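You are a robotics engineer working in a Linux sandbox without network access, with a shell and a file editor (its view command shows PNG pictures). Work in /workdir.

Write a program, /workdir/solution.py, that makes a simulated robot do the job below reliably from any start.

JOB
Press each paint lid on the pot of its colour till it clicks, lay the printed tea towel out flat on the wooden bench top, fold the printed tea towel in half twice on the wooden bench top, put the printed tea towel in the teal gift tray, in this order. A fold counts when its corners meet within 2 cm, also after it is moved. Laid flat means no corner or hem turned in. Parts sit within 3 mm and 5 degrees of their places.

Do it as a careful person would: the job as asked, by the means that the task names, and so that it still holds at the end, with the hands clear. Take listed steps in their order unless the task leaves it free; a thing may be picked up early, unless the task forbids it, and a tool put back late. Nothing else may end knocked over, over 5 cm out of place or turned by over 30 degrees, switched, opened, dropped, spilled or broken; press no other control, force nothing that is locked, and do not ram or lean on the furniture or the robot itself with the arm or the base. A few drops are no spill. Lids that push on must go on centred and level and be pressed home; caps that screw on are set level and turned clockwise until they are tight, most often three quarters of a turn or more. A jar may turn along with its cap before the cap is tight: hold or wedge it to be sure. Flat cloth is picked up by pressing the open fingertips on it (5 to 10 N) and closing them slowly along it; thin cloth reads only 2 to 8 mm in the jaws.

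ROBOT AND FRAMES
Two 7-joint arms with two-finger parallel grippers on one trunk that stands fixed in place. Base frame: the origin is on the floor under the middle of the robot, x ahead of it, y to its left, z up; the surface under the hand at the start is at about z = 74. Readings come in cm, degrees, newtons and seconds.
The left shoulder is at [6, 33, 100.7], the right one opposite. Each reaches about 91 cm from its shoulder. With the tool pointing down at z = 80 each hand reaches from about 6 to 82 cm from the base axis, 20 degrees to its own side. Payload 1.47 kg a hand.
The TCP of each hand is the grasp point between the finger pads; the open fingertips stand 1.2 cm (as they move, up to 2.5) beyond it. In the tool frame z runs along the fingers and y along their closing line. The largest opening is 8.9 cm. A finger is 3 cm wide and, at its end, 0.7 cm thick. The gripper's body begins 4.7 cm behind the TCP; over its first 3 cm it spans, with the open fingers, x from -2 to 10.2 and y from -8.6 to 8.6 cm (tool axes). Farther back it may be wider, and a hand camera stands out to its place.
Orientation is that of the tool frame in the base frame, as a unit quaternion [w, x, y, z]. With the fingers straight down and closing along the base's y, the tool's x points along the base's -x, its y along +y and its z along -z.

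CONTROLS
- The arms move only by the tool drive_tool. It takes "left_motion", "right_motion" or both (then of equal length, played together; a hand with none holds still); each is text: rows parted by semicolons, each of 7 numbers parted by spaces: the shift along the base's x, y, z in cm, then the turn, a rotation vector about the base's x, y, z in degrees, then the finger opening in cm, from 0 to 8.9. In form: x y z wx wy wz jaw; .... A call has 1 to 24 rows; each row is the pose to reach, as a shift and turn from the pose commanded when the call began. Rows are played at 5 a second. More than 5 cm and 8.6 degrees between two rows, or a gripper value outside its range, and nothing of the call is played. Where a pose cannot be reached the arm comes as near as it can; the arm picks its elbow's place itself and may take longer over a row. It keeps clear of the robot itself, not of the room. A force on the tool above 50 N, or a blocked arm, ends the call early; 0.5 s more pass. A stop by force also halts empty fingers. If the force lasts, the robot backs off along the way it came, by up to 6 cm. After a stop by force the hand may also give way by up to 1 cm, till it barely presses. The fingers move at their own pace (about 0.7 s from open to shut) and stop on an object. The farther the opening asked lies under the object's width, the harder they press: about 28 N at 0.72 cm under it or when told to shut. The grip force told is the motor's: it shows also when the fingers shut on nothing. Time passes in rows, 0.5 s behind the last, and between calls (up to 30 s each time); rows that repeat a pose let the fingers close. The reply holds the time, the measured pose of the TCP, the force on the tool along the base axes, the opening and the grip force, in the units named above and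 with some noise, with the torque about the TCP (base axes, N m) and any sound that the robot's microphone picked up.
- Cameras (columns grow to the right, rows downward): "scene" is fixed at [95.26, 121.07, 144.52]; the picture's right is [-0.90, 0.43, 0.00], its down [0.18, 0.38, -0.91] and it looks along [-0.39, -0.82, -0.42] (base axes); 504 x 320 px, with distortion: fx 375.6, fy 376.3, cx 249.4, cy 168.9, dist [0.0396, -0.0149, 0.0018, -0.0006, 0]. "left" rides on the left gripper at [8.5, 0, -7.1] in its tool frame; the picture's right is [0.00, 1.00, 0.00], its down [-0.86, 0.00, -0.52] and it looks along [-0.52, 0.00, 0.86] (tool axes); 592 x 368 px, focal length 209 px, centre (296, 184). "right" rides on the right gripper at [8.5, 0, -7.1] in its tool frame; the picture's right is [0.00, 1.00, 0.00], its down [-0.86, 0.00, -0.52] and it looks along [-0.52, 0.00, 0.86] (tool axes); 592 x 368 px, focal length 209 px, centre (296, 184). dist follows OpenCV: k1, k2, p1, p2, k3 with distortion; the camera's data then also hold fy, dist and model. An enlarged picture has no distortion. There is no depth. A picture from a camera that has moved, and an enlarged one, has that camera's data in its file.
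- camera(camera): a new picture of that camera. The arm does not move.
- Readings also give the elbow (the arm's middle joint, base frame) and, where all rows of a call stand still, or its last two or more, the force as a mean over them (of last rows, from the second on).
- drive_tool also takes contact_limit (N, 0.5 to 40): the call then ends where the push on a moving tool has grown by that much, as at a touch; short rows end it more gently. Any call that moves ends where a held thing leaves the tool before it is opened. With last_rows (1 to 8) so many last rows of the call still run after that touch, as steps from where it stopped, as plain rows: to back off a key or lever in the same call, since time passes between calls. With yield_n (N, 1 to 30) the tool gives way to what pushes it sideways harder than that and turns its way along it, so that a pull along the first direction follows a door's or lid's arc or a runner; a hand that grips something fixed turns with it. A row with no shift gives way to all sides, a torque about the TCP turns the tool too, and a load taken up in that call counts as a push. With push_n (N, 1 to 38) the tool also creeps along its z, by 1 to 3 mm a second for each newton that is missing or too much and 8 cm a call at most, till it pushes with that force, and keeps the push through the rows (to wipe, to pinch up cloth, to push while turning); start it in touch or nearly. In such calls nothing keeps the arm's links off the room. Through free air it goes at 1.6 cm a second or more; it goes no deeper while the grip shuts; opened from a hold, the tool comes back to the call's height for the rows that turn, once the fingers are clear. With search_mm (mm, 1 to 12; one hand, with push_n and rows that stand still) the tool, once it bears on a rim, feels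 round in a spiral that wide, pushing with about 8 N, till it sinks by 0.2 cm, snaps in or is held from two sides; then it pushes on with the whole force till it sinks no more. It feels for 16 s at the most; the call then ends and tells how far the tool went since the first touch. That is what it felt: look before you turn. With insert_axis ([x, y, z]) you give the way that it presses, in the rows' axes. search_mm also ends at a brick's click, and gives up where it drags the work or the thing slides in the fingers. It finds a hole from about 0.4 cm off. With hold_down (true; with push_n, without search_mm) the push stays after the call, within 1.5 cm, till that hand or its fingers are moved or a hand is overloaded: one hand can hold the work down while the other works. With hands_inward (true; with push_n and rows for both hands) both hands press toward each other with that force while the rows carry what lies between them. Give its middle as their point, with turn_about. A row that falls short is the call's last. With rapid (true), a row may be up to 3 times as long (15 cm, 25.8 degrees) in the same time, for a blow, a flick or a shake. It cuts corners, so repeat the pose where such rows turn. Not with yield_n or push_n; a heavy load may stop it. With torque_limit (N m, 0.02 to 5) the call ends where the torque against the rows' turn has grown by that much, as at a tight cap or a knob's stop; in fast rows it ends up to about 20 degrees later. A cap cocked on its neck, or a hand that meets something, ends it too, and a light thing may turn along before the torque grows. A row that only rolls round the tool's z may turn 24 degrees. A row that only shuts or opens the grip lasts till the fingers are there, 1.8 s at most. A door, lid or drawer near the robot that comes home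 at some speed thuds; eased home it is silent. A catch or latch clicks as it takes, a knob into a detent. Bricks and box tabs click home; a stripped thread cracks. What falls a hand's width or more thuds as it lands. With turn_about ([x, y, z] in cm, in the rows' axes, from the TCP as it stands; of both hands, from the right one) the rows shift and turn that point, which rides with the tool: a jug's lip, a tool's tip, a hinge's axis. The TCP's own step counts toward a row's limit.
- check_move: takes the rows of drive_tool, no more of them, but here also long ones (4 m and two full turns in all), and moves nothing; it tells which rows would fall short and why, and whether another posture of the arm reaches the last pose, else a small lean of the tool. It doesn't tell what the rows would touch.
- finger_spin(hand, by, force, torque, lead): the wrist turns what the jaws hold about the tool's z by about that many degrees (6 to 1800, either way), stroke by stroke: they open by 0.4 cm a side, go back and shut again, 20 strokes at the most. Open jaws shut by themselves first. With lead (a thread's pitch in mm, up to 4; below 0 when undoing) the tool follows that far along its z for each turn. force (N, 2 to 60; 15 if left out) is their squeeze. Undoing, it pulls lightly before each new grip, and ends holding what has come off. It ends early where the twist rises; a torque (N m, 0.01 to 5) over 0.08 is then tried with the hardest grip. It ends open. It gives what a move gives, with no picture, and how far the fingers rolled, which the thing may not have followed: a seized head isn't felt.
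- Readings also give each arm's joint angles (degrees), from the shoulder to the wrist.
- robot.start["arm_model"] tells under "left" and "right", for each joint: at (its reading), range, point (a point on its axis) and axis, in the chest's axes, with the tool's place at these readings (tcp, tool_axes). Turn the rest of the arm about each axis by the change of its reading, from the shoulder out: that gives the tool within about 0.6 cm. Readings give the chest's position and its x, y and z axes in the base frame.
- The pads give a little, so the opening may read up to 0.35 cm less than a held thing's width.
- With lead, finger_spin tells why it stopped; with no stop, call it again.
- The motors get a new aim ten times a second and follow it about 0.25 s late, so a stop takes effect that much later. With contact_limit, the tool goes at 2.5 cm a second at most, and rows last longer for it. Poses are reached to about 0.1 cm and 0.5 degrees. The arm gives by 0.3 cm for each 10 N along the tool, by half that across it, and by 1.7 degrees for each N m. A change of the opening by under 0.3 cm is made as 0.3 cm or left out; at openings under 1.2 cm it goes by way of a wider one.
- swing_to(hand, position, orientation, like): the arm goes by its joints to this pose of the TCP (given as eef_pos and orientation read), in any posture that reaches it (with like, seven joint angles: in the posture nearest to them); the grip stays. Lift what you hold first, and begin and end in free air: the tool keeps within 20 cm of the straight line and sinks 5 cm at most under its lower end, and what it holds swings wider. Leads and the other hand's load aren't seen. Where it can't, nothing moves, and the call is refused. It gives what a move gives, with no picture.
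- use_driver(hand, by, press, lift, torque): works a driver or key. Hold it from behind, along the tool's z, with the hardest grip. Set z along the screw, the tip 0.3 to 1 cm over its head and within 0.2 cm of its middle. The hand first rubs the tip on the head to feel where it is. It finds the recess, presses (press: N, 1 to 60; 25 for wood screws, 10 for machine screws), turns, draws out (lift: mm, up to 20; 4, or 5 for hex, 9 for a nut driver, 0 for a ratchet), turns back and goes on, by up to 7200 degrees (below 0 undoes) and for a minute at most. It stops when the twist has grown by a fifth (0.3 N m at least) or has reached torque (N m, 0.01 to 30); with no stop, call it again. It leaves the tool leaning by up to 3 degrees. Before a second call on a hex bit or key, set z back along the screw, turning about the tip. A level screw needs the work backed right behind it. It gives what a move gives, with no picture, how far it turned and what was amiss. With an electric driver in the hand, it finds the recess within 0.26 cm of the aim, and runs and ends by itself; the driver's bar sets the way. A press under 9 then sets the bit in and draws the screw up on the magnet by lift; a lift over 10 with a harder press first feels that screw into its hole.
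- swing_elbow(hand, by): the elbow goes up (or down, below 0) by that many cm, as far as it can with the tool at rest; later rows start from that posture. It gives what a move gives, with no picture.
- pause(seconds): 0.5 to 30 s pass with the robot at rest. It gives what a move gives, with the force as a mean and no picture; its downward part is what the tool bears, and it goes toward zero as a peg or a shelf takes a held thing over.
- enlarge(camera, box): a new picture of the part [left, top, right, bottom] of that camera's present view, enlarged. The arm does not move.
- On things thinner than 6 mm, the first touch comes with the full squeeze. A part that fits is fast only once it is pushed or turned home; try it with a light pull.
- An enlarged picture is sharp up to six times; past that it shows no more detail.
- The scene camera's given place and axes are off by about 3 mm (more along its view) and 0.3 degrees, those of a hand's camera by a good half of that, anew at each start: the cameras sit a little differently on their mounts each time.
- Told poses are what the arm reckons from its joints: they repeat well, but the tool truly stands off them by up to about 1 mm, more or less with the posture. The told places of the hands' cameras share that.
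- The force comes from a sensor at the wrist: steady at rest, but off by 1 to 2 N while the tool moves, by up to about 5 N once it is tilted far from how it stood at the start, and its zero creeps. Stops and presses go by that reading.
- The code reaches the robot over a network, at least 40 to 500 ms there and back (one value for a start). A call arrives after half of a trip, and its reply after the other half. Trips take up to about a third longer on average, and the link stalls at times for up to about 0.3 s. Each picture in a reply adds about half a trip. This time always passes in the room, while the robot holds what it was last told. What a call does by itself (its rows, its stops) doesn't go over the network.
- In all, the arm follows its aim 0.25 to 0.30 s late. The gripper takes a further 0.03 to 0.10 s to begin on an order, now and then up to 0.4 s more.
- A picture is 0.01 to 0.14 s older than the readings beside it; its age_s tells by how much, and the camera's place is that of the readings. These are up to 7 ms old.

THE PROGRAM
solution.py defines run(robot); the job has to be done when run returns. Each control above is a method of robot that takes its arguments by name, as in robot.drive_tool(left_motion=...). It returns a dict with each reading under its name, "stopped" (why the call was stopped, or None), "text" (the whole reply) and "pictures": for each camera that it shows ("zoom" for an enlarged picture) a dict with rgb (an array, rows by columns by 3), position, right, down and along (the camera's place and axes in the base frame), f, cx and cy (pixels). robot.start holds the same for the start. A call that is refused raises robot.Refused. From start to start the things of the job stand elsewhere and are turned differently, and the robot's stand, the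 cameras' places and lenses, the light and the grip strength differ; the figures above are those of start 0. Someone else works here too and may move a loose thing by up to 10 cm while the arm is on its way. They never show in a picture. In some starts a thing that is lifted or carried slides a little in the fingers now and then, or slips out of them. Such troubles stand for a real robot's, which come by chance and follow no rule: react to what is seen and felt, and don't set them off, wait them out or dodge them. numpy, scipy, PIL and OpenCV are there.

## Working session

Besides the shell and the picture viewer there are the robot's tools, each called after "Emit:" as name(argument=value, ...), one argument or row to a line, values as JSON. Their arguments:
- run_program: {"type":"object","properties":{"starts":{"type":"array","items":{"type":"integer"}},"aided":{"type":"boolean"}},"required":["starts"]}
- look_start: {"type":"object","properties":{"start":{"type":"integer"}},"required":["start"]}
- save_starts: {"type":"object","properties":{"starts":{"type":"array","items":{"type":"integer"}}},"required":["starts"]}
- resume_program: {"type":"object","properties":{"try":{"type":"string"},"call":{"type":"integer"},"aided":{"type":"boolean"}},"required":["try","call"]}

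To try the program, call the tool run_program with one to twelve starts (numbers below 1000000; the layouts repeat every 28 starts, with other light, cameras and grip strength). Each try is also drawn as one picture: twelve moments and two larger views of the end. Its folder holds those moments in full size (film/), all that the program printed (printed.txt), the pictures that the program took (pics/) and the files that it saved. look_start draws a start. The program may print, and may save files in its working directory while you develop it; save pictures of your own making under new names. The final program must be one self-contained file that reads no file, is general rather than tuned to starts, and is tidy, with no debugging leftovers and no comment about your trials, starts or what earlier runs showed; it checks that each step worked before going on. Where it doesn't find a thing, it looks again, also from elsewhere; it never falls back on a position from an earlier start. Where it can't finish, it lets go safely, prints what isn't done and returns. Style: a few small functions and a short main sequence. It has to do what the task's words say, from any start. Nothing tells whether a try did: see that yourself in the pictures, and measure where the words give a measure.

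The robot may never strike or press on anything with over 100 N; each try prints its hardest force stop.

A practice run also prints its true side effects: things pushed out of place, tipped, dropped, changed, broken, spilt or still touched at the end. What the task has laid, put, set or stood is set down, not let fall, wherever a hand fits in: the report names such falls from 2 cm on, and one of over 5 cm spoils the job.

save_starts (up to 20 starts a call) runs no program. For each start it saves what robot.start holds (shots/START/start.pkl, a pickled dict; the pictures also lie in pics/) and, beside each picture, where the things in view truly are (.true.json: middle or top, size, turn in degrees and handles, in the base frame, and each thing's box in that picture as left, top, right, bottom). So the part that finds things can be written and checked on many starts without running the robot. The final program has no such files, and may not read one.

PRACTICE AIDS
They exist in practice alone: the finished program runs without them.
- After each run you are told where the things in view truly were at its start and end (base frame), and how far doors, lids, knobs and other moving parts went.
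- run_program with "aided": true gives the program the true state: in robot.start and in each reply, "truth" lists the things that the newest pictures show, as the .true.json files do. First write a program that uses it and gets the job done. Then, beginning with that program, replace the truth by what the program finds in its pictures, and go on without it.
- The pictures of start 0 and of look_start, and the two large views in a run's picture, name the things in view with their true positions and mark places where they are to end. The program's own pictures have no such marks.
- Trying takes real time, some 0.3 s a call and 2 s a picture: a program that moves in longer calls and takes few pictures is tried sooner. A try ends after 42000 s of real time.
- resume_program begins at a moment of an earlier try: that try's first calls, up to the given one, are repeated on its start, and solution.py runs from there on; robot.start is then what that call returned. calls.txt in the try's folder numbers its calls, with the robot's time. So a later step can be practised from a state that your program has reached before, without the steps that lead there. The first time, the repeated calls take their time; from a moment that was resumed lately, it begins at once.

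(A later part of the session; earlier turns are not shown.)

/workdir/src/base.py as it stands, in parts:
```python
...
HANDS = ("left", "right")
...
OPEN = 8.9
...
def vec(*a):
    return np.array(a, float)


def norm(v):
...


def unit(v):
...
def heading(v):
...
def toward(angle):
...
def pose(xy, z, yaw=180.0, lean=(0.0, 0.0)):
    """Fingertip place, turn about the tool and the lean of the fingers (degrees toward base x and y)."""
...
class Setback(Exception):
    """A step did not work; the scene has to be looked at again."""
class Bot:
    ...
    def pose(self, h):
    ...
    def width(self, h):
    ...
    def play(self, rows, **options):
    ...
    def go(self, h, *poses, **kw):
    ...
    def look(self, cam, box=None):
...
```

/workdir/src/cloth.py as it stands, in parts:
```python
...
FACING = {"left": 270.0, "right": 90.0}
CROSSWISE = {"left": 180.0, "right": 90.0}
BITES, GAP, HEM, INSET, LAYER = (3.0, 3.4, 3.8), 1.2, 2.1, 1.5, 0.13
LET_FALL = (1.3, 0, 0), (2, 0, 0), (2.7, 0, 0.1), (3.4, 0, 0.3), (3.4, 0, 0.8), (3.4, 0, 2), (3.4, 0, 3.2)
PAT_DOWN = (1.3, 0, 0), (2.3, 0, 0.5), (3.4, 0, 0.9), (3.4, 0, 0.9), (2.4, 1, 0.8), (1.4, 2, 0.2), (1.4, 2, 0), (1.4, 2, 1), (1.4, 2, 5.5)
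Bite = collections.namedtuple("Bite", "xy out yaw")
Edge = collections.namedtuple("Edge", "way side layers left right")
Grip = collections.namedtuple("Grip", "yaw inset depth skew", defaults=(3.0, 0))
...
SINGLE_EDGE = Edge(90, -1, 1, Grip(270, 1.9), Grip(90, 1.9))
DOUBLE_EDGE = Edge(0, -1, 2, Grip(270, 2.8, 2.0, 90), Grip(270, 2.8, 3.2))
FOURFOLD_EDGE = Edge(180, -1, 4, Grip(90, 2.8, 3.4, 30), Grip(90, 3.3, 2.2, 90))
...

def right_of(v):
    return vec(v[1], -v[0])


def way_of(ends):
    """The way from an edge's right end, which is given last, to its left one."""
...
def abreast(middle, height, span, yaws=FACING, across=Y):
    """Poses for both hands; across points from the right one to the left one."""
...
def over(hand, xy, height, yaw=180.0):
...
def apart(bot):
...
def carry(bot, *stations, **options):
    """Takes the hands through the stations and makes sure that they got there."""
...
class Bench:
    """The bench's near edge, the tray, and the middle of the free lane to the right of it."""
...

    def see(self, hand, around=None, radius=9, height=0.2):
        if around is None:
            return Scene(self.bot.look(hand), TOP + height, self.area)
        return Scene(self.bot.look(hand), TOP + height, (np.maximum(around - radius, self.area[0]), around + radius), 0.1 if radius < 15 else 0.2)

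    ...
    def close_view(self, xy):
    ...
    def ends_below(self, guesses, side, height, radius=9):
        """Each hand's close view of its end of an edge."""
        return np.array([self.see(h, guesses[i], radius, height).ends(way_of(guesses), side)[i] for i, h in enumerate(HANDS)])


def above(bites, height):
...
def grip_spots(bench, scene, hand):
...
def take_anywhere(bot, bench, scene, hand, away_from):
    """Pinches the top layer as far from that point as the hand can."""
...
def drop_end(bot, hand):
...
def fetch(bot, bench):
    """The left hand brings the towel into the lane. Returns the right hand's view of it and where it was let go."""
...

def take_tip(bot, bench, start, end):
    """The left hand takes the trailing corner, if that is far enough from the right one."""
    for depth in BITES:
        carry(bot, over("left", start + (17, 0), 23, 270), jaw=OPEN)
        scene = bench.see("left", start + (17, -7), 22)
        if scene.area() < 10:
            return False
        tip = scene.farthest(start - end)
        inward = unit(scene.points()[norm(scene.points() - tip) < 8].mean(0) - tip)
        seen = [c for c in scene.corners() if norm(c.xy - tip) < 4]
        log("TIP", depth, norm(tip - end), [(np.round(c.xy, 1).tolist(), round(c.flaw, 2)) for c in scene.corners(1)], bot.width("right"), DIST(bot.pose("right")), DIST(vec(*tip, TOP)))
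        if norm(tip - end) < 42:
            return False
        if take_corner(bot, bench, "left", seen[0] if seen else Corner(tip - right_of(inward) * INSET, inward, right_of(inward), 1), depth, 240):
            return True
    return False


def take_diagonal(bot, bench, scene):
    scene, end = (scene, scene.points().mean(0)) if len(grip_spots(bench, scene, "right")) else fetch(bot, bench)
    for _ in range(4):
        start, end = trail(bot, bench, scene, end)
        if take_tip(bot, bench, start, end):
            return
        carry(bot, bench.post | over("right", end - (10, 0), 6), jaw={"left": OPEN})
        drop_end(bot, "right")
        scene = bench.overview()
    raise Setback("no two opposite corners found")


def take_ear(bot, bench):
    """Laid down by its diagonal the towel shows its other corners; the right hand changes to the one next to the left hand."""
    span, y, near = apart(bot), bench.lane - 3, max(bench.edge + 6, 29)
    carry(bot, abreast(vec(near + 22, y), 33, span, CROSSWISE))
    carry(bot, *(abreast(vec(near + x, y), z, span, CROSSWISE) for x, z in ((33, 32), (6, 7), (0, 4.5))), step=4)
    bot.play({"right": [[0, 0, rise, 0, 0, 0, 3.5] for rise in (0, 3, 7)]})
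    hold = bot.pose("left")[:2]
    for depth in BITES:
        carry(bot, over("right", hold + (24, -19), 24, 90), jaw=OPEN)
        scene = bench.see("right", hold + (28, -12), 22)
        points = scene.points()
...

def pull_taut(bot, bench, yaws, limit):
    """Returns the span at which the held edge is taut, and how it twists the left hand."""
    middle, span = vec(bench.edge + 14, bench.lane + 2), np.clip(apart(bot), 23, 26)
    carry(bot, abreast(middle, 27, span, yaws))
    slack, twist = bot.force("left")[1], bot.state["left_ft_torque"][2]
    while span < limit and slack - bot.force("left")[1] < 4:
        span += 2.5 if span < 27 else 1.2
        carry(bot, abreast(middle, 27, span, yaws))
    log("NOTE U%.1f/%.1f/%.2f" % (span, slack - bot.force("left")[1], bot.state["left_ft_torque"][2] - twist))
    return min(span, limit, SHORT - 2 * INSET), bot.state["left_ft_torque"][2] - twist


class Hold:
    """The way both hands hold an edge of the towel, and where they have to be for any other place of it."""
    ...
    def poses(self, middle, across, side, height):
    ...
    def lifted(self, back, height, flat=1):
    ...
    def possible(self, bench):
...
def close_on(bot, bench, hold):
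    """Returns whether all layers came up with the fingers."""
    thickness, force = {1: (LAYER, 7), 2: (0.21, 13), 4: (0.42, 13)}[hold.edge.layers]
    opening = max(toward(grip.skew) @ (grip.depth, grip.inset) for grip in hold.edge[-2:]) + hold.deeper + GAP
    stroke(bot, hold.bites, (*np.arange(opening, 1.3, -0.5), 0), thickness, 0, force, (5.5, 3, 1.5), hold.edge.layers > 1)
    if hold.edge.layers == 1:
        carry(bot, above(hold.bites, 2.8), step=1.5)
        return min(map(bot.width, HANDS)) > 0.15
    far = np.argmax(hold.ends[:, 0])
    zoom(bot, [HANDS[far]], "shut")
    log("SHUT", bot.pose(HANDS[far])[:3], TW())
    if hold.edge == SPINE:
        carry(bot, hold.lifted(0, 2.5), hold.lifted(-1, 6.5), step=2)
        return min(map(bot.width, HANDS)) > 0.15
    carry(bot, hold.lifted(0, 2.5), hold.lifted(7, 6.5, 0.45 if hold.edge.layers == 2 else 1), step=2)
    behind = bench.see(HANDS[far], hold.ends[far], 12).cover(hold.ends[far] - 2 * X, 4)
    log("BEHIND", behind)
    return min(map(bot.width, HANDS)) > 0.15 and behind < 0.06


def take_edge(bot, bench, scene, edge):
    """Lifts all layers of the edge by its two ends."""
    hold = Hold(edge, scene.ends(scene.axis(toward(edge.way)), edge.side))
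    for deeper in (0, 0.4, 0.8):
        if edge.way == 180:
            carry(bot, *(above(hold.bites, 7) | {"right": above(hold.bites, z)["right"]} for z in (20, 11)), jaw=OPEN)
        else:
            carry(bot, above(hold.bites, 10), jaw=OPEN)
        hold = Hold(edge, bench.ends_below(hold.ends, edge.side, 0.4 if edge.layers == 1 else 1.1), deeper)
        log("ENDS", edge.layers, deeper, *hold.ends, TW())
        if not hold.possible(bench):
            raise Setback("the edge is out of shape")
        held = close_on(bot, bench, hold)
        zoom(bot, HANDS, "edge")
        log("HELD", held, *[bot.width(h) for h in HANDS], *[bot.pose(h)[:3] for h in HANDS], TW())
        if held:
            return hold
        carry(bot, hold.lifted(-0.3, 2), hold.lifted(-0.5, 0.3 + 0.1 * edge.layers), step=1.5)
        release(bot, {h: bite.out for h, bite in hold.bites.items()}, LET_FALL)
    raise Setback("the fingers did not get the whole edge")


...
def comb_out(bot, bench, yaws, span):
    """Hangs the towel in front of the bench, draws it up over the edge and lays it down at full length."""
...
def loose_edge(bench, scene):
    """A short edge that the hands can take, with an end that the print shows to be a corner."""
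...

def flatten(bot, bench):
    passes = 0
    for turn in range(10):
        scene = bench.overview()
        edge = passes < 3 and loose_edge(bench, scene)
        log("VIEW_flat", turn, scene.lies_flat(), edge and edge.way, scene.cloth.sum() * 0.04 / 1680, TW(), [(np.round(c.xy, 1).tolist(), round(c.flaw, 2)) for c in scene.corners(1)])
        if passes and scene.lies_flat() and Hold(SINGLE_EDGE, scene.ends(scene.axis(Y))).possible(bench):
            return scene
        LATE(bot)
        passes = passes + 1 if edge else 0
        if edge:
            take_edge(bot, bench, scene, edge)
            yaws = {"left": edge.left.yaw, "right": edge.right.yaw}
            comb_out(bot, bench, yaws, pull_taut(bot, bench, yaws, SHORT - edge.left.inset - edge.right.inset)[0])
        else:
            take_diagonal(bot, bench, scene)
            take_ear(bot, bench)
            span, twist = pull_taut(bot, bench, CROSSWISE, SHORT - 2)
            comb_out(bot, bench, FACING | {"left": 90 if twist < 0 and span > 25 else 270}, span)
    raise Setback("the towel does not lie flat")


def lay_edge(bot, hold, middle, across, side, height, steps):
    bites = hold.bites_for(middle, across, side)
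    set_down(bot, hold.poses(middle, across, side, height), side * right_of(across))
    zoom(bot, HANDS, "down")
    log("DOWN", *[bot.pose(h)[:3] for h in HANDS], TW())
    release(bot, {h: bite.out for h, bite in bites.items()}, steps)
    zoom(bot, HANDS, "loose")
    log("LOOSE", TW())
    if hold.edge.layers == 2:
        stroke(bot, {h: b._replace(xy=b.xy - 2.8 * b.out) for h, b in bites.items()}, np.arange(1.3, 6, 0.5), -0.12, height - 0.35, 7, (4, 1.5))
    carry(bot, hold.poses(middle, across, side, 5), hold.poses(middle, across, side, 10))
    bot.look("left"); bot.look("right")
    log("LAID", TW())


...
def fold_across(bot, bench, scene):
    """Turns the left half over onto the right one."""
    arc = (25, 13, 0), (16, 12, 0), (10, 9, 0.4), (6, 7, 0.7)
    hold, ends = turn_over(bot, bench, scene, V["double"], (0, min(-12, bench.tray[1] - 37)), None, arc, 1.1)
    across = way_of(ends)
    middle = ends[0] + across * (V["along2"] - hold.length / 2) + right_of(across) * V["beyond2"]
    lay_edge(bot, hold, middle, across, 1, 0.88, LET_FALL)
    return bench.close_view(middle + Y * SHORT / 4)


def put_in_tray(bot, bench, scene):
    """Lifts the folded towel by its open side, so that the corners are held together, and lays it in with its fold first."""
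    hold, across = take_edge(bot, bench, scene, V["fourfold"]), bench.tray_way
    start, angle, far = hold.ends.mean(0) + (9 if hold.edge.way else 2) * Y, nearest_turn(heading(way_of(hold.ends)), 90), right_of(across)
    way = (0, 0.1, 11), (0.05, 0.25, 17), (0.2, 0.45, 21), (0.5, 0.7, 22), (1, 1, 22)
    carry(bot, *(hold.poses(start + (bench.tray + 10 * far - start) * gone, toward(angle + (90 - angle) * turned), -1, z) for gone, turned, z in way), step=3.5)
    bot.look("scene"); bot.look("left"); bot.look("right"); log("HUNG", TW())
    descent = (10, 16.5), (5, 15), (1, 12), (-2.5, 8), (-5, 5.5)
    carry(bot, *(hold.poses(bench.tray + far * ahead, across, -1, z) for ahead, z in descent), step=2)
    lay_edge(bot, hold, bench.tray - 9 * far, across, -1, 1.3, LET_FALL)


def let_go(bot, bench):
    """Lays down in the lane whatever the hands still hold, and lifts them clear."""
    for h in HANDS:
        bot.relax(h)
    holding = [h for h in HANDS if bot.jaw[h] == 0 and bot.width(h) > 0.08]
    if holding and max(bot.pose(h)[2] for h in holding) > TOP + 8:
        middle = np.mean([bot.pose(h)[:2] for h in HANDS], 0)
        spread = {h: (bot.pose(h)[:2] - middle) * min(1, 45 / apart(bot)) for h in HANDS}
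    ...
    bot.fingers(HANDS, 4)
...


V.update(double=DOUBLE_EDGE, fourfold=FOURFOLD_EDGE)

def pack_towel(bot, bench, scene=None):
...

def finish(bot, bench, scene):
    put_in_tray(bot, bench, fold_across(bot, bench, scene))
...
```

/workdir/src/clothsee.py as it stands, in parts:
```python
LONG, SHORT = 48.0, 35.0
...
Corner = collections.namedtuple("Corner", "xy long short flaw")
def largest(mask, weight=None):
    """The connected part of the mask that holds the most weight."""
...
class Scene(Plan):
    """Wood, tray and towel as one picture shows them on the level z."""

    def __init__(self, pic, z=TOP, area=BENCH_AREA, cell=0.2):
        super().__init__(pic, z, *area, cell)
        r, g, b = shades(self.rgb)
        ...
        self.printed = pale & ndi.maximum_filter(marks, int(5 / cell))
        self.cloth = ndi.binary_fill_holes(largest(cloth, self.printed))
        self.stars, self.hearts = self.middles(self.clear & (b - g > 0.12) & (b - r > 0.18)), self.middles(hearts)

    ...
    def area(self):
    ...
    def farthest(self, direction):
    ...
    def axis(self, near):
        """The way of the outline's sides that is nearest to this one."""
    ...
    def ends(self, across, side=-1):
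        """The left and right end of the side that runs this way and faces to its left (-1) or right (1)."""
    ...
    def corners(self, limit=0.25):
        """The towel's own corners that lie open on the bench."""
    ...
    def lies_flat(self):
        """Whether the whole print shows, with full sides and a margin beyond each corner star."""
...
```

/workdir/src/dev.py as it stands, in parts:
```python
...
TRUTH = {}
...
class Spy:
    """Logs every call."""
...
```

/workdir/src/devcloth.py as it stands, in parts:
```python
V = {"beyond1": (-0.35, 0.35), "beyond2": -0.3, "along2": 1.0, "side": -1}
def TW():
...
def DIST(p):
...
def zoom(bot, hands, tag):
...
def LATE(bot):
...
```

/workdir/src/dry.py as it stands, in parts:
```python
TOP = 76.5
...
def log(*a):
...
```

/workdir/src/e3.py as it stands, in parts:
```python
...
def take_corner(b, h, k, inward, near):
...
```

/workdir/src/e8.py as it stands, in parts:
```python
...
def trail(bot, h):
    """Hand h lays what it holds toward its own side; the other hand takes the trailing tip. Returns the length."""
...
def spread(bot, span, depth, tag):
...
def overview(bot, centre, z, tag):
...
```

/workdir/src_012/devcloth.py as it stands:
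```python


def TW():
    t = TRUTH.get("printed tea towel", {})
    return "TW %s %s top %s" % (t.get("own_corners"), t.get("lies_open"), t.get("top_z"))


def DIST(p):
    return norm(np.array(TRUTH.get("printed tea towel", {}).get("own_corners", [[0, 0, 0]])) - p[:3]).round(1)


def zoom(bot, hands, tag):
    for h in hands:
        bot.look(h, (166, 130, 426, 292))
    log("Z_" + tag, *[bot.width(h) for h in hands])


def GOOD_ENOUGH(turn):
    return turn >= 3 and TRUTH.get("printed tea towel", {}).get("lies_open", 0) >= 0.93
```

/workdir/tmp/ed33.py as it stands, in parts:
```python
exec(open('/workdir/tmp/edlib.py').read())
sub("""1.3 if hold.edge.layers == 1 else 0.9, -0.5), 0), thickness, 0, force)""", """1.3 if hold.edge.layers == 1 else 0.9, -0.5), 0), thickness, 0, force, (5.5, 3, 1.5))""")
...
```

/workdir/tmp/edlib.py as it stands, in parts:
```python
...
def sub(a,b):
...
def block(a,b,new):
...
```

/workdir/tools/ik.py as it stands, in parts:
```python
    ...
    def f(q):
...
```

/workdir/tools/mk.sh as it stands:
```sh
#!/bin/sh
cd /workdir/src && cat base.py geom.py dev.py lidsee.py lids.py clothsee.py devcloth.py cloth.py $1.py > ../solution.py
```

```bash
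cd /workdir; cat > tmp/ed.py <<'EOF'
exec(open('/workdir/tmp/edlib.py').read())
block("DOUBLE_EDGE =","\n\ndef right_of",'''DOUBLE_EDGE = Edge(0, -1, 2, Grip(270, 2.0, 2.0, 90), Grip(270, 2.3, 2.3))
FOURFOLD_EDGE = Edge(0, 1, 4, Grip(270, 2.3, 2.2, 90), Grip(270, 2.6, 3.0))
SPINE = Edge(0, -1, 4, Grip(270, 3.0, 1.5), Grip(270, 3.0, 1.5))
''')
sub("Bite = collections",'LEAVE = (1.3, 0, 0), (2, 0, 0.3), (2, 0, 1.5), (2, 0, 3.2)\nBite = collections')
sub("def see(self, hand, around=None, radius=9, height=0.2):","def see(self, hand, around=None, radius=9, height=0.2, plain=0.0):")
sub("0.1 if radius < 15 else 0.2)","0.1 if radius < 15 else 0.2, plain)")
sub("self.see(h, guesses[i], radius, height).ends","self.see(h, guesses[i], radius, height, 0.01).ends")
block("def take_tip","def pull_taut",'''def take_tip(bot, bench, start, end):
    """The left hand takes the trailing corner, if that is far enough from the right one. Returns how far."""
    for depth in BITES:
        carry(bot, over("left", start + (17, 0), 23, 270), jaw=OPEN)
        scene = bench.see("left", start + (17, -7), 22)
        if scene.area() < 10:
            return 0
        tip = scene.farthest(start - end)
        inward = unit(scene.points()[norm(scene.points() - tip) < 8].mean(0) - tip)
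        seen = [c for c in scene.corners() if norm(c.xy - tip) < 4]
        log("TIP", depth, norm(tip - end), [(np.round(c.xy, 1).tolist(), round(c.flaw, 2)) for c in scene.corners(1)], bot.width("right"), DIST(bot.pose("right")), DIST(vec(*tip, TOP)))
        if norm(tip - end) < 42:
            return 0
        if take_corner(bot, bench, "left", seen[0] if seen else Corner(tip - right_of(inward) * INSET, inward, right_of(inward), 1), depth, 240):
            return norm(tip - end)
    return 0


def take_diagonal(bot, bench, scene):
    """Returns a span that the hands can spread to."""
    scene, end = (scene, scene.points().mean(0)) if len(grip_spots(bench, scene, "right")) else fetch(bot, bench)
    for _ in range(4):
        start, end = trail(bot, bench, scene, end)
        length = take_tip(bot, bench, start, end)
        if length:
            return min(length - 2.5, 44)
        carry(bot, bench.post | over("right", end - (10, 0), 6), jaw={"left": OPEN})
        drop_end(bot, "right")
        scene = bench.overview()
    raise Setback("no two opposite corners found")


def lay_diagonal(bot, bench, span):
    """Laid down by its diagonal the towel shows its other corners. The right hand lets go."""
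    near = vec(max(bench.edge + 6, 29), bench.lane + 20 - span / 2)
    carry(bot, abreast(near + (20, 0), 39, span, CROSSWISE), abreast(near + (36, 0), 37, span, CROSSWISE))
    carry(bot, *(abreast(near + (x, 0), z, span, CROSSWISE) for x, z in ((20, 20), (6, 7), (0, 4.5))), step=4)
    bot.play({"right": [[0, 0, rise, 0, 0, 0, 3.5] for rise in (0, 3, 7)]})


def find_ear(bot, bench):
    """The corner next to the one in the left hand, if it lies open."""
    hold = bot.pose("left")[:2]
    carry(bot, over("right", hold + (24, -19), 24, 90), jaw=OPEN)
    scene = bench.see("right", hold + (28, -12), 22)
    points = scene.points()
    ear = points[np.argmax(points @ toward(25) - 3 * (norm(points - hold) - SHORT).clip(0))]
    short = unit(hold - ear)
    log("EARS", ear, norm(hold - ear), [(np.round(c.xy, 1).tolist(), round(c.flaw, 2), round(heading(c.short) - heading(short))) for c in scene.corners(1)], DIST(bot.pose("left")), DIST(vec(*ear, TOP)))
    seen = [c for c in scene.corners() if norm(c.xy - ear) < 6 and c.short @ short > 0.6]
    if norm(ear - hold) > 23 - 2 * bool(seen):
        return seen[0] if seen else Corner(ear, -right_of(short), short, 1)


def take_ear(bot, bench, span):
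    """The right hand changes from the diagonal to the short edge."""
    for again in (False, True):
        if again:
            take_anywhere(bot, bench, bench.see("right"), "right", bot.pose("left")[:2])
        lay_diagonal(bot, bench, max(apart(bot), span - 3) if again else span)
        for depth in BITES:
            ear = find_ear(bot, bench)
            if not ear:
                break
            if take_corner(bot, bench, "right", ear, depth, 160):
                return
    raise Setback("the fingers did not get the corner")


''')
block("def flatten","def lay_edge",'''def spread(bot, bench, scene, edge):
    """Combs the towel out by this loose edge, or else by a short edge that is first found in the heap."""
    if edge:
        take_edge(bot, bench, scene, edge)
        yaws = {"left": edge.left.yaw, "right": edge.right.yaw}
        comb_out(bot, bench, yaws, pull_taut(bot, bench, yaws, SHORT - edge.left.inset - edge.right.inset)[0])
    else:
        take_ear(bot, bench, take_diagonal(bot, bench, scene))
        span, twist = pull_taut(bot, bench, CROSSWISE, SHORT - 2)
        comb_out(bot, bench, FACING | {"left": 90 if twist < 0 and span > 25 else 270}, span)


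def flatten(bot, bench):
    passes = 0
    for turn in range(14):
        scene = bench.overview()
        edge = passes < 3 and loose_edge(bench, scene)
        log("VIEW_flat", turn, scene.lies_flat(), edge and edge.way, scene.cloth.sum() * 0.04 / 1680, TW(), [(np.round(c.xy, 1).tolist(), round(c.flaw, 2)) for c in scene.corners(1)])
        if passes and scene.lies_flat() and Hold(SINGLE_EDGE, scene.ends(scene.axis(Y))).possible(bench):
            return scene
        LATE(bot)
        passes = passes + 1 if edge else 0
        try:
            spread(bot, bench, scene, edge)
        except Setback as trouble:
            log("SETBACK", trouble, [f.name for f in _tb.extract_tb(trouble.__traceback__)][1:])
            let_go(bot, bench)
            passes *= 3
    raise Setback("the towel does not lie flat")


''')
sub("def lay_edge(bot, hold, middle, across, side, height, steps):","def lay_edge(bot, hold, middle, across, side, height, steps, iron=False):")
sub("    if hold.edge.layers == 2:\n        stroke","    if iron:\n        stroke")
sub("1, 0.88, LET_FALL)",'1, 0.88, LET_FALL, V["iron"])')
sub('''    if hold.edge == SPINE:
        carry(bot, hold.lifted(0, 2.5), hold.lifted(-1, 6.5), step=2)
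        return min(map(bot.width, HANDS)) > 0.15
''','''    if hold.edge == V["spine"]:
        carry(bot, hold.lifted(0, 2.5), hold.lifted(0, 6.5), step=2)
        return bot.width("left") > 0.29 and bot.width("right") > 0.15
''')
sub('''        if edge.way == 180:
            carry(bot, *(above(hold.bites, 7) | {"right": above(hold.bites, z)["right"]} for z in (20, 11)), jaw=OPEN)
        else:
            carry(bot, above(hold.bites, 10), jaw=OPEN)
''','''        carry(bot, above(hold.bites, 10), jaw=OPEN)
''')
sub("4: (0.42, 13)}","4: (0.42, V.get('force', 13))}")
block("def put_in_tray","def let_go",'''def put_in_tray(bot, bench, scene):
    """Lifts the folded towel by its last fold and draws it into the tray over the far wall."""
    hold, across = take_edge(bot, bench, scene, V["spine"]), bench.tray_way
    start, angle, far = hold.ends.mean(0), heading(way_of(hold.ends)), right_of(across)
    way = (0, 0, 11), (0, 0.05, 17), (0.1, 0.3, 21), (0.5, 0.7, 22), (1, 1, 22)
    carry(bot, *(hold.poses(start + (bench.tray + 11.5 * far - start) * gone, toward(angle + (90 - angle) * turned), -1, z) for gone, turned, z in way), step=3.5)
    bot.look("scene"); bot.look("left"); bot.look("right"); log("HUNG", TW())
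    descent = (11.5, 17.5), (6, 16), (1.5, 12.5), (-2, 8), (-4.5, 5.5)
    carry(bot, *(hold.poses(bench.tray + far * ahead, across, -1, z) for ahead, z in descent), step=2)
    lay_edge(bot, hold, bench.tray - 8.2 * far, across, -1, 1.1, LEAVE)


''')
sub("V.update(double=DOUBLE_EDGE, fourfold=FOURFOLD_EDGE)","V.update(double=DOUBLE_EDGE, spine=SPINE, iron=True)")
block("def finish",None,'''def practise(bot, bench, scene):
    hold = Hold(FOURFOLD_EDGE, scene.ends(scene.axis(X), 1))
    carry(bot, above(hold.bites, 10), jaw=OPEN)
    hold = Hold(FOURFOLD_EDGE, bench.ends_below(hold.ends, 1, 1.1))
    log("ENDS", 4, 0, *hold.ends, TW())
    held = close_on(bot, bench, hold)
    zoom(bot, HANDS, "edge")
    log("HELD", held, *[bot.width(h) for h in HANDS], *[bot.pose(h)[:3] for h in HANDS], TW())
    lay_edge(bot, hold, hold.ends.mean(0), way_of(hold.ends), 1, 0.75, LET_FALL, True)
    return bench.close_view(hold.ends.mean(0) + Y * SHORT / 4)


def finish(bot, bench, scene):
    scene = fold_across(bot, bench, scene)
    if not V["iron"]:
        scene = practise(bot, bench, scene)
    V["force"] = 8
    put_in_tray(bot, bench, scene)
    carry(bot, over("left", bench.tray + (0, 2), 22, 270) | over("right", (bench.edge + 20, bench.lane - 5), 24), jaw=OPEN)
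    bot.look("left"); log("END", TW())
''')
open(p,'w').write(s)
p='/workdir/src/clothsee.py'; s=open(p).read()
sub("cell=0.2):\n        super","cell=0.2, plain=0.0):\n        super")
sub("largest(cloth, self.printed))","largest(cloth, self.printed + plain * pale))")
sub('as one picture shows them on the level z."""','as one picture shows them on the level z; plain is the weight of cloth that shows no print."""')
open(p,'w').write(s)
p='/workdir/src/devcloth.py'; s=open(p).read()
block('V = {','\n','V = {"beyond1": (-0.3, 0.5), "beyond2": 0.1, "along2": 0.4}')
open(p,'w').write(s)
EOF
python tmp/ed.py
cat > src/e9.py <<'EOF'

STARTS = [365, 368, 371, 377, 384, 388, 389, 391, 393, 396, 399, 405]

def main(robot):
    bot = Bot(Spy(robot))
    k = STARTS.index(START) if START in STARTS else 0
    d = (1.2, 1.8)[k % 2]
    V.update(spine=Edge(0, -1, 4, Grip(270, 3.0, d), Grip(270, 3.0, d)), iron=k % 3 == 0)
    V.update(double=Edge(0, -1, 2, Grip(270, (1.8, 2.2)[k // 2 % 2], 2.0, 90), Grip(270, 2.3, (2.0, 2.5)[k // 4 % 2])))
    log("VARIANT", V)
    bench = Bench(bot)
    log("BENCH", bench.edge, bench.lane, TRUTH["wooden bench top"]["top"][0] - 40)
    try:
        pack_towel(bot, bench)
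    except Setback as trouble:
        log("SETBACK", trouble, [f.name for f in _tb.extract_tb(trouble.__traceback__)][2:])
        let_go(bot, bench)


def run(robot):
    try:
        main(robot)
    except Exception:
        log(_tb.format_exc())
EOF
python -c "print([s%28 for s in [365, 368, 371, 377, 384, 388, 389, 391, 393, 396, 399, 405]])"; cat src/dry.py; cat tmp/t7.py; cat src/e20.py | head -120
```

```text
[1, 4, 7, 13, 20, 24, 25, 27, 1, 4, 7, 13]


TOP = 76.5
W = {}
_log = log
_init = Plan.__init__
Bot.width = lambda self, h: 0.4
Bot.wrench = lambda self, h: vec(0, 0, 11 if self.pose(h)[2] < TOP + 1.2 else 0, 0, 0, 0)
zoom = lambda *a: None


def fake_look(self, cam, box=None):
    if cam == "scene":
        return None
    p = self.pose(cam); R = rotation(p)
    return dict(position=tcp(p) + R.apply([8.5, 0, -7.1]), right=R.apply([0, 1, 0]), down=R.apply([-.856, 0, -.517]), along=R.apply([-.517, 0, .856]), f=209, cx=296, cy=184, rgb=np.zeros((240, 592, 3), np.uint8))


Bot.look = fake_look


def paint(self, pic, z, low, high, cell):
    _init(self, pic, z, low, high, cell)
    xy = self.xy; rgb = self.rgb
    rgb[:] = 60
    rgb[xy[..., 0] > W["xn"]] = (140, 110, 88)
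    rgb[(abs(xy - W["tray"]) < TRAY_SIZE / 2).all(-1)] = (20, 130, 140)
    o, u, v, a, b = W["towel"]
    q = (xy - o) @ np.array([u, v]).T
    m = (q > 0).all(-1) & (q < (a, b)).all(-1)
    rgb[m] = 235
    rgb[m & (norm((q - STARS[0] + (5.33, 3.5)) % (10.67, 7) - (5.33, 3.5)) < 1.2)] = (50, 80, 190)
    rgb[m & (norm((q - HEARTS[0] + (5.33, 3.5)) % (10.67, 7) - (5.33, 3.5)) < 1.2) & (q[..., 1] > 3) & (q[..., 1] < 32)] = (200, 50, 50)
    rgb[~self.seen] = 0


Plan.__init__ = paint


def log(*a):
    _log(*a)
    b = W.get("bench"); k = str(a[0])
    if k.startswith("#") and b:
        _log("    elbows", b.bot.state["left_elbow"], b.bot.state["right_elbow"], b.bot.state["left_joint angles"], b.bot.state["right_joint angles"])
    if k == "PRESS":
        W["n"] += 1
        if W["n"] == 1:
            W["towel"] = vec(b.edge + 24, b.lane + 2), toward(25), toward(115), 33, 14
        if W["n"] == 2:
            W["towel"] = vec(b.edge + 16, b.lane - 5), toward(-20), toward(70), 33, 14
        if W["n"] == 3:
            s = 1 if START % 2 else -1
            W["towel"] = vec(b.edge + 7, min(b.lane + 10, 0) - 4), toward(-20 - 36 * s), toward(-20 + 54 * s), 30, 20
        if W["n"] == 4:
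            W["towel"] = vec(b.edge + 12, b.lane + 1), toward(-54), toward(36), 30, 30
        if W["n"] == 5:
            W["towel"] = vec(max(b.edge + 4, 27), b.lane - 17.5), X, Y, 40, 35
            if START > 0 and START % 2:
                W["towel"] = vec(b.edge + 18, b.lane + 18), -Y, X, 42, 35
        if W["n"] == 6:
            W["towel"] = vec(max(b.edge + 3, 26), b.lane - 17.5), X, Y, 49, 35.4
    if k == "ENDS" and W["n"] >= 6:
        W["m"] = W.get("m", 0) + 1
        x = max(b.edge + 28, 55) - 24.3
        if W["m"] == 1:
            W["towel"] = vec(x, b.lane - 17.5), X, Y, 24.3, 35
        if W["m"] == 2:
            W["towel"] = W["towel"][:4] + (28,)
        if W["m"] == 3:
            W["towel"] = W["towel"][0] + (0, 8), X, Y, 24.3, 10
    if k == "HELD" and W.get("m") == 2:
        W["towel"] = vec(W["towel"][0][0], max(W["towel"][0][1], min(-12, b.tray[1] - 35))), X, Y, 24.3, 17.5


def run(robot):
    try:
        bot = Bot(Spy(robot))
        W.update(xn=TRUTH["wooden bench top"]["top"][0] - 40, tray=vec(*TRUTH["towel tray"]["top"][:2]), n=0)
        W["towel"] = vec(*TRUTH["printed tea towel"]["centre"][:2]) - (10, 7), X, Y, 20, 14
        W["bench"] = bench = Bench(bot)
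        log("BENCH", bench.edge, bench.lane, bench.tray, bench.tray_way)
        bot.go("right", pose((38, -46), 114, 340), pose((58, bench.lane - 36), 85, 180))
        pack_towel(bot, bench)
        log("DONE")
    except Exception:
        log(_tb.format_exc())

wood_colour = lambda pic: (np.log(145 / 93), np.log(93))
Scene.lies_flat = lambda self: self.area() > 1600
# offline rehearsal with IK check of every row
import sys; sys.path.insert(0,'tools')
from fake import *
import ik as K
g={}; exec(open('solution.py').read(),g)
class F2(Fake):
    q={'left':None,'right':None}
    def drive_tool(s,**kw):
        st0=s.st
        for h in ('left','right'):
            if h+'_motion' in kw:
                rs=kw[h+'_motion'].split(';'); m=0
                for i in range(1,len(rs)+1):
                    t=s.t; b=g['Bot'].__new__(g['Bot']); b.state=Fake.drive_tool(s,**{h+'_motion':';'.join(rs[:i])}); s.st=st0; s.t=t
                    m=max(m,g['stretch'](h,b.pose(h)))
                if m>64.35: print('STRETCHWARN',h,round(m,2),b.pose(h).round(1))
        st=Fake.drive_tool(s,**kw); b=g['Bot'].__new__(g['Bot']); b.state=st
        for h in ('left','right'):
            if h+'_motion' in kw and kw[h+'_motion'].count(';')>1:
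                p=b.pose(h); q,e=K.ik(h,p)
                rel=p[3]-g['heading'](p[:3]-g['SHOULDER'][h])
                if e>0.3 or not 10<rel<350: print('IKWARN',h,p.round(1),round(e,1),round(rel))
        return st
g['run'](F2(int(sys.argv[1])))


TOP = 75.6
W = {}
_log = log
_init = Plan.__init__
Bot.width = lambda self, h: 0.4
zoom = lambda *a: None


def fake_look(self, cam, box=None):
    if cam == "scene":
        return None
    p = self.pose(cam); R = rotation(p)
    return dict(position=tcp(p) + R.apply([8.5, 0, -7.1]), right=R.apply([0, 1, 0]), down=R.apply([-.856, 0, -.517]), along=R.apply([-.517, 0, .856]), f=209, cx=296, cy=184, rgb=np.zeros((240, 592, 3), np.uint8))


Bot.look = fake_look


def paint(self, pic, z, low, high, cell):
    _init(self, pic, z, low, high, cell)
    xy = self.xy; rgb = self.rgb
    rgb[:] = 60
    rgb[xy[..., 0] > W["xn"]] = (140, 110, 88)
    rgb[(abs(xy - W["tray"]) < TRAY_SIZE / 2).all(-1)] = (20, 130, 140)
    o, u, v, a, b = W["towel"]
    q = (xy - o) @ np.array([u, v]).T
    m = (q > 0).all(-1) & (q < (a, b)).all(-1)
    rgb[m] = 235
    rgb[m & (norm((q - STARS[0] + (5.33, 3.5)) % (10.67, 7) - (5.33, 3.5)) < 1.2)] = (50, 80, 190)
    rgb[m & (norm((q - HEARTS[0] + (5.33, 3.5)) % (10.67, 7) - (5.33, 3.5)) < 1.2) & (q[..., 1] > 3) & (q[..., 1] < 32)] = (200, 50, 50)
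    rgb[~self.seen] = 0


Plan.__init__ = paint


def log(*a):
    _log(*a)
    b = W.get("bench"); k = str(a[0])
    if k.startswith("#") and b:
        _log("    elbows", b.bot.state["left_elbow"], b.bot.state["right_elbow"], b.bot.state["left_joint angles"], b.bot.state["right_joint angles"])
    if k == "PRESS":
        W["n"] += 1
        if W["n"] == 1:
            W["towel"] = vec(b.edge + 24, b.lane + 2), toward(25), toward(115), 33, 14
        if W["n"] == 2:
            W["towel"] = vec(b.edge + 16, b.lane - 5), toward(-20), toward(70), 33, 14
        if W["n"] == 3:
            s = 1 if START % 2 else -1
            W["towel"] = vec(b.edge + 7, min(b.lane + 10, 0) - 4), toward(-20 - 36 * s), toward(-20 + 54 * s), 30, 20
        if W["n"] == 4:
            W["towel"] = vec(b.edge + 12, b.lane + 1), toward(-54), toward(36), 30, 30
        if W["n"] == 5:
            W["towel"] = vec(max(b.edge + 4, 27), b.lane - 17.5), X, Y, 40, 35
            if START > 0 and START % 2:
                W["towel"] = vec(b.edge + 18, b.lane + 18), -Y, X, 42, 35
        if W["n"] == 6:
            W["towel"] = vec(max(b.edge + 3, 26), b.lane - 17.5), X, Y, 49, 35.4
    if k == "ENDS" and W["n"] >= 6:
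        W["m"] = W.get("m", 0) + 1
        x = max(b.edge + 28, 55) - 24.3
        if W["m"] == 1:
            W["towel"] = vec(x, b.lane - 17.5), X, Y, 24.3, 35
        if W["m"] == 2:
            W["towel"] = W["towel"][:4] + (28,)
        if W["m"] == 3:
            W["towel"] = W["towel"][0] + (0, 8), X, Y, 24.3, 10
    if k == "HELD" and W.get("m") == 2:
        W["towel"] = vec(W["towel"][0][0], max(W["towel"][0][1], min(-12, b.tray[1] - 35))), X, Y, 24.3, 17.5


def run(robot):
    try:
        bot = Bot(Spy(robot))
        W.update(xn=TRUTH["wooden bench top"]["top"][0] - 40, tray=vec(*TRUTH["towel tray"]["top"][:2]), n=0)
        W["towel"] = vec(*TRUTH["printed tea towel"]["centre"][:2]) - (10, 7), X, Y, 20, 14
        W["bench"] = bench = Bench(bot)
        log("BENCH", bench.edge, bench.lane, bench.tray, bench.tray_way)
        bot.go("right", pose((38, -46), 114, 340), pose((58, bench.lane - 36), 85, 180))
        pack_towel(bot, bench)
        log("DONE")
    except Exception:
        log(_tb.format_exc())

wood_colour = lambda pic: (np.log(145 / 93), np.log(93))
Scene.lies_flat = lambda self: self.area() > 1600


def run(robot):
    try:
        bot = Bot(Spy(robot))
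        W.update(xn=TRUTH["wooden bench top"]["top"][0] - 40, tray=vec(*TRUTH["towel tray"]["top"][:2]), n=10, m=10)
        W["towel"] = vec(*TRUTH["printed tea towel"]["centre"][:2]) - (10, 7), X, Y, 20, 14
        W["bench"] = b = Bench(bot)
        Scene.cover = lambda *a: 0
        Bot.force = lambda self, h: vec(0, 0, 11 if self.pose(h)[2] < TOP + 1.2 else 0)
        for four, angle, dy in ((FOURFOLD_EDGE, 8, -2), (SPINE, 8, -2), (SPINE, -5, 0)):
            V["fourfold"] = four
            o = vec(max(b.edge + 28, 55) - 22, min(-12, b.tray[1] - 37) + dy)
            try:
                if four == FOURFOLD_EDGE:
                    W["towel"] = o - (0, 8), toward(4), toward(94), 24.3, 28
                    fold_across(bot, b, b.close_view(o + (12, 5)))
                    log("DONE fold")
                W["towel"] = o, toward(angle), toward(angle + 90), 24.3, 17.5
                put_in_tray(bot, b, b.close_view(o + (12, 9)))
                log("DONE", four.way)
            except Setback as e:
                log("SETBACK", four.way, e)
                let_go(bot, b)
    except Exception:
        log(_tb.format_exc())
```

```bash
cd /workdir; grep -c "lay_diagonal" src/cloth.py; tools/mk.sh dry; for k in 0 7 13 25; do python tmp/t7.py $k | grep -E "WARN|DONE|Error|Setback|SETBACK|File" | cut -c1-170 | head -14; echo; done
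```

```text
2
DONE

  File "<string>", line 1387, in run
  File "<string>", line 1282, in pack_towel
  File "<string>", line 1302, in finish
  File "<string>", line 1251, in put_in_tray
  File "<string>", line 1129, in take_edge
Setback: the edge is out of shape

DONE

DONE
```

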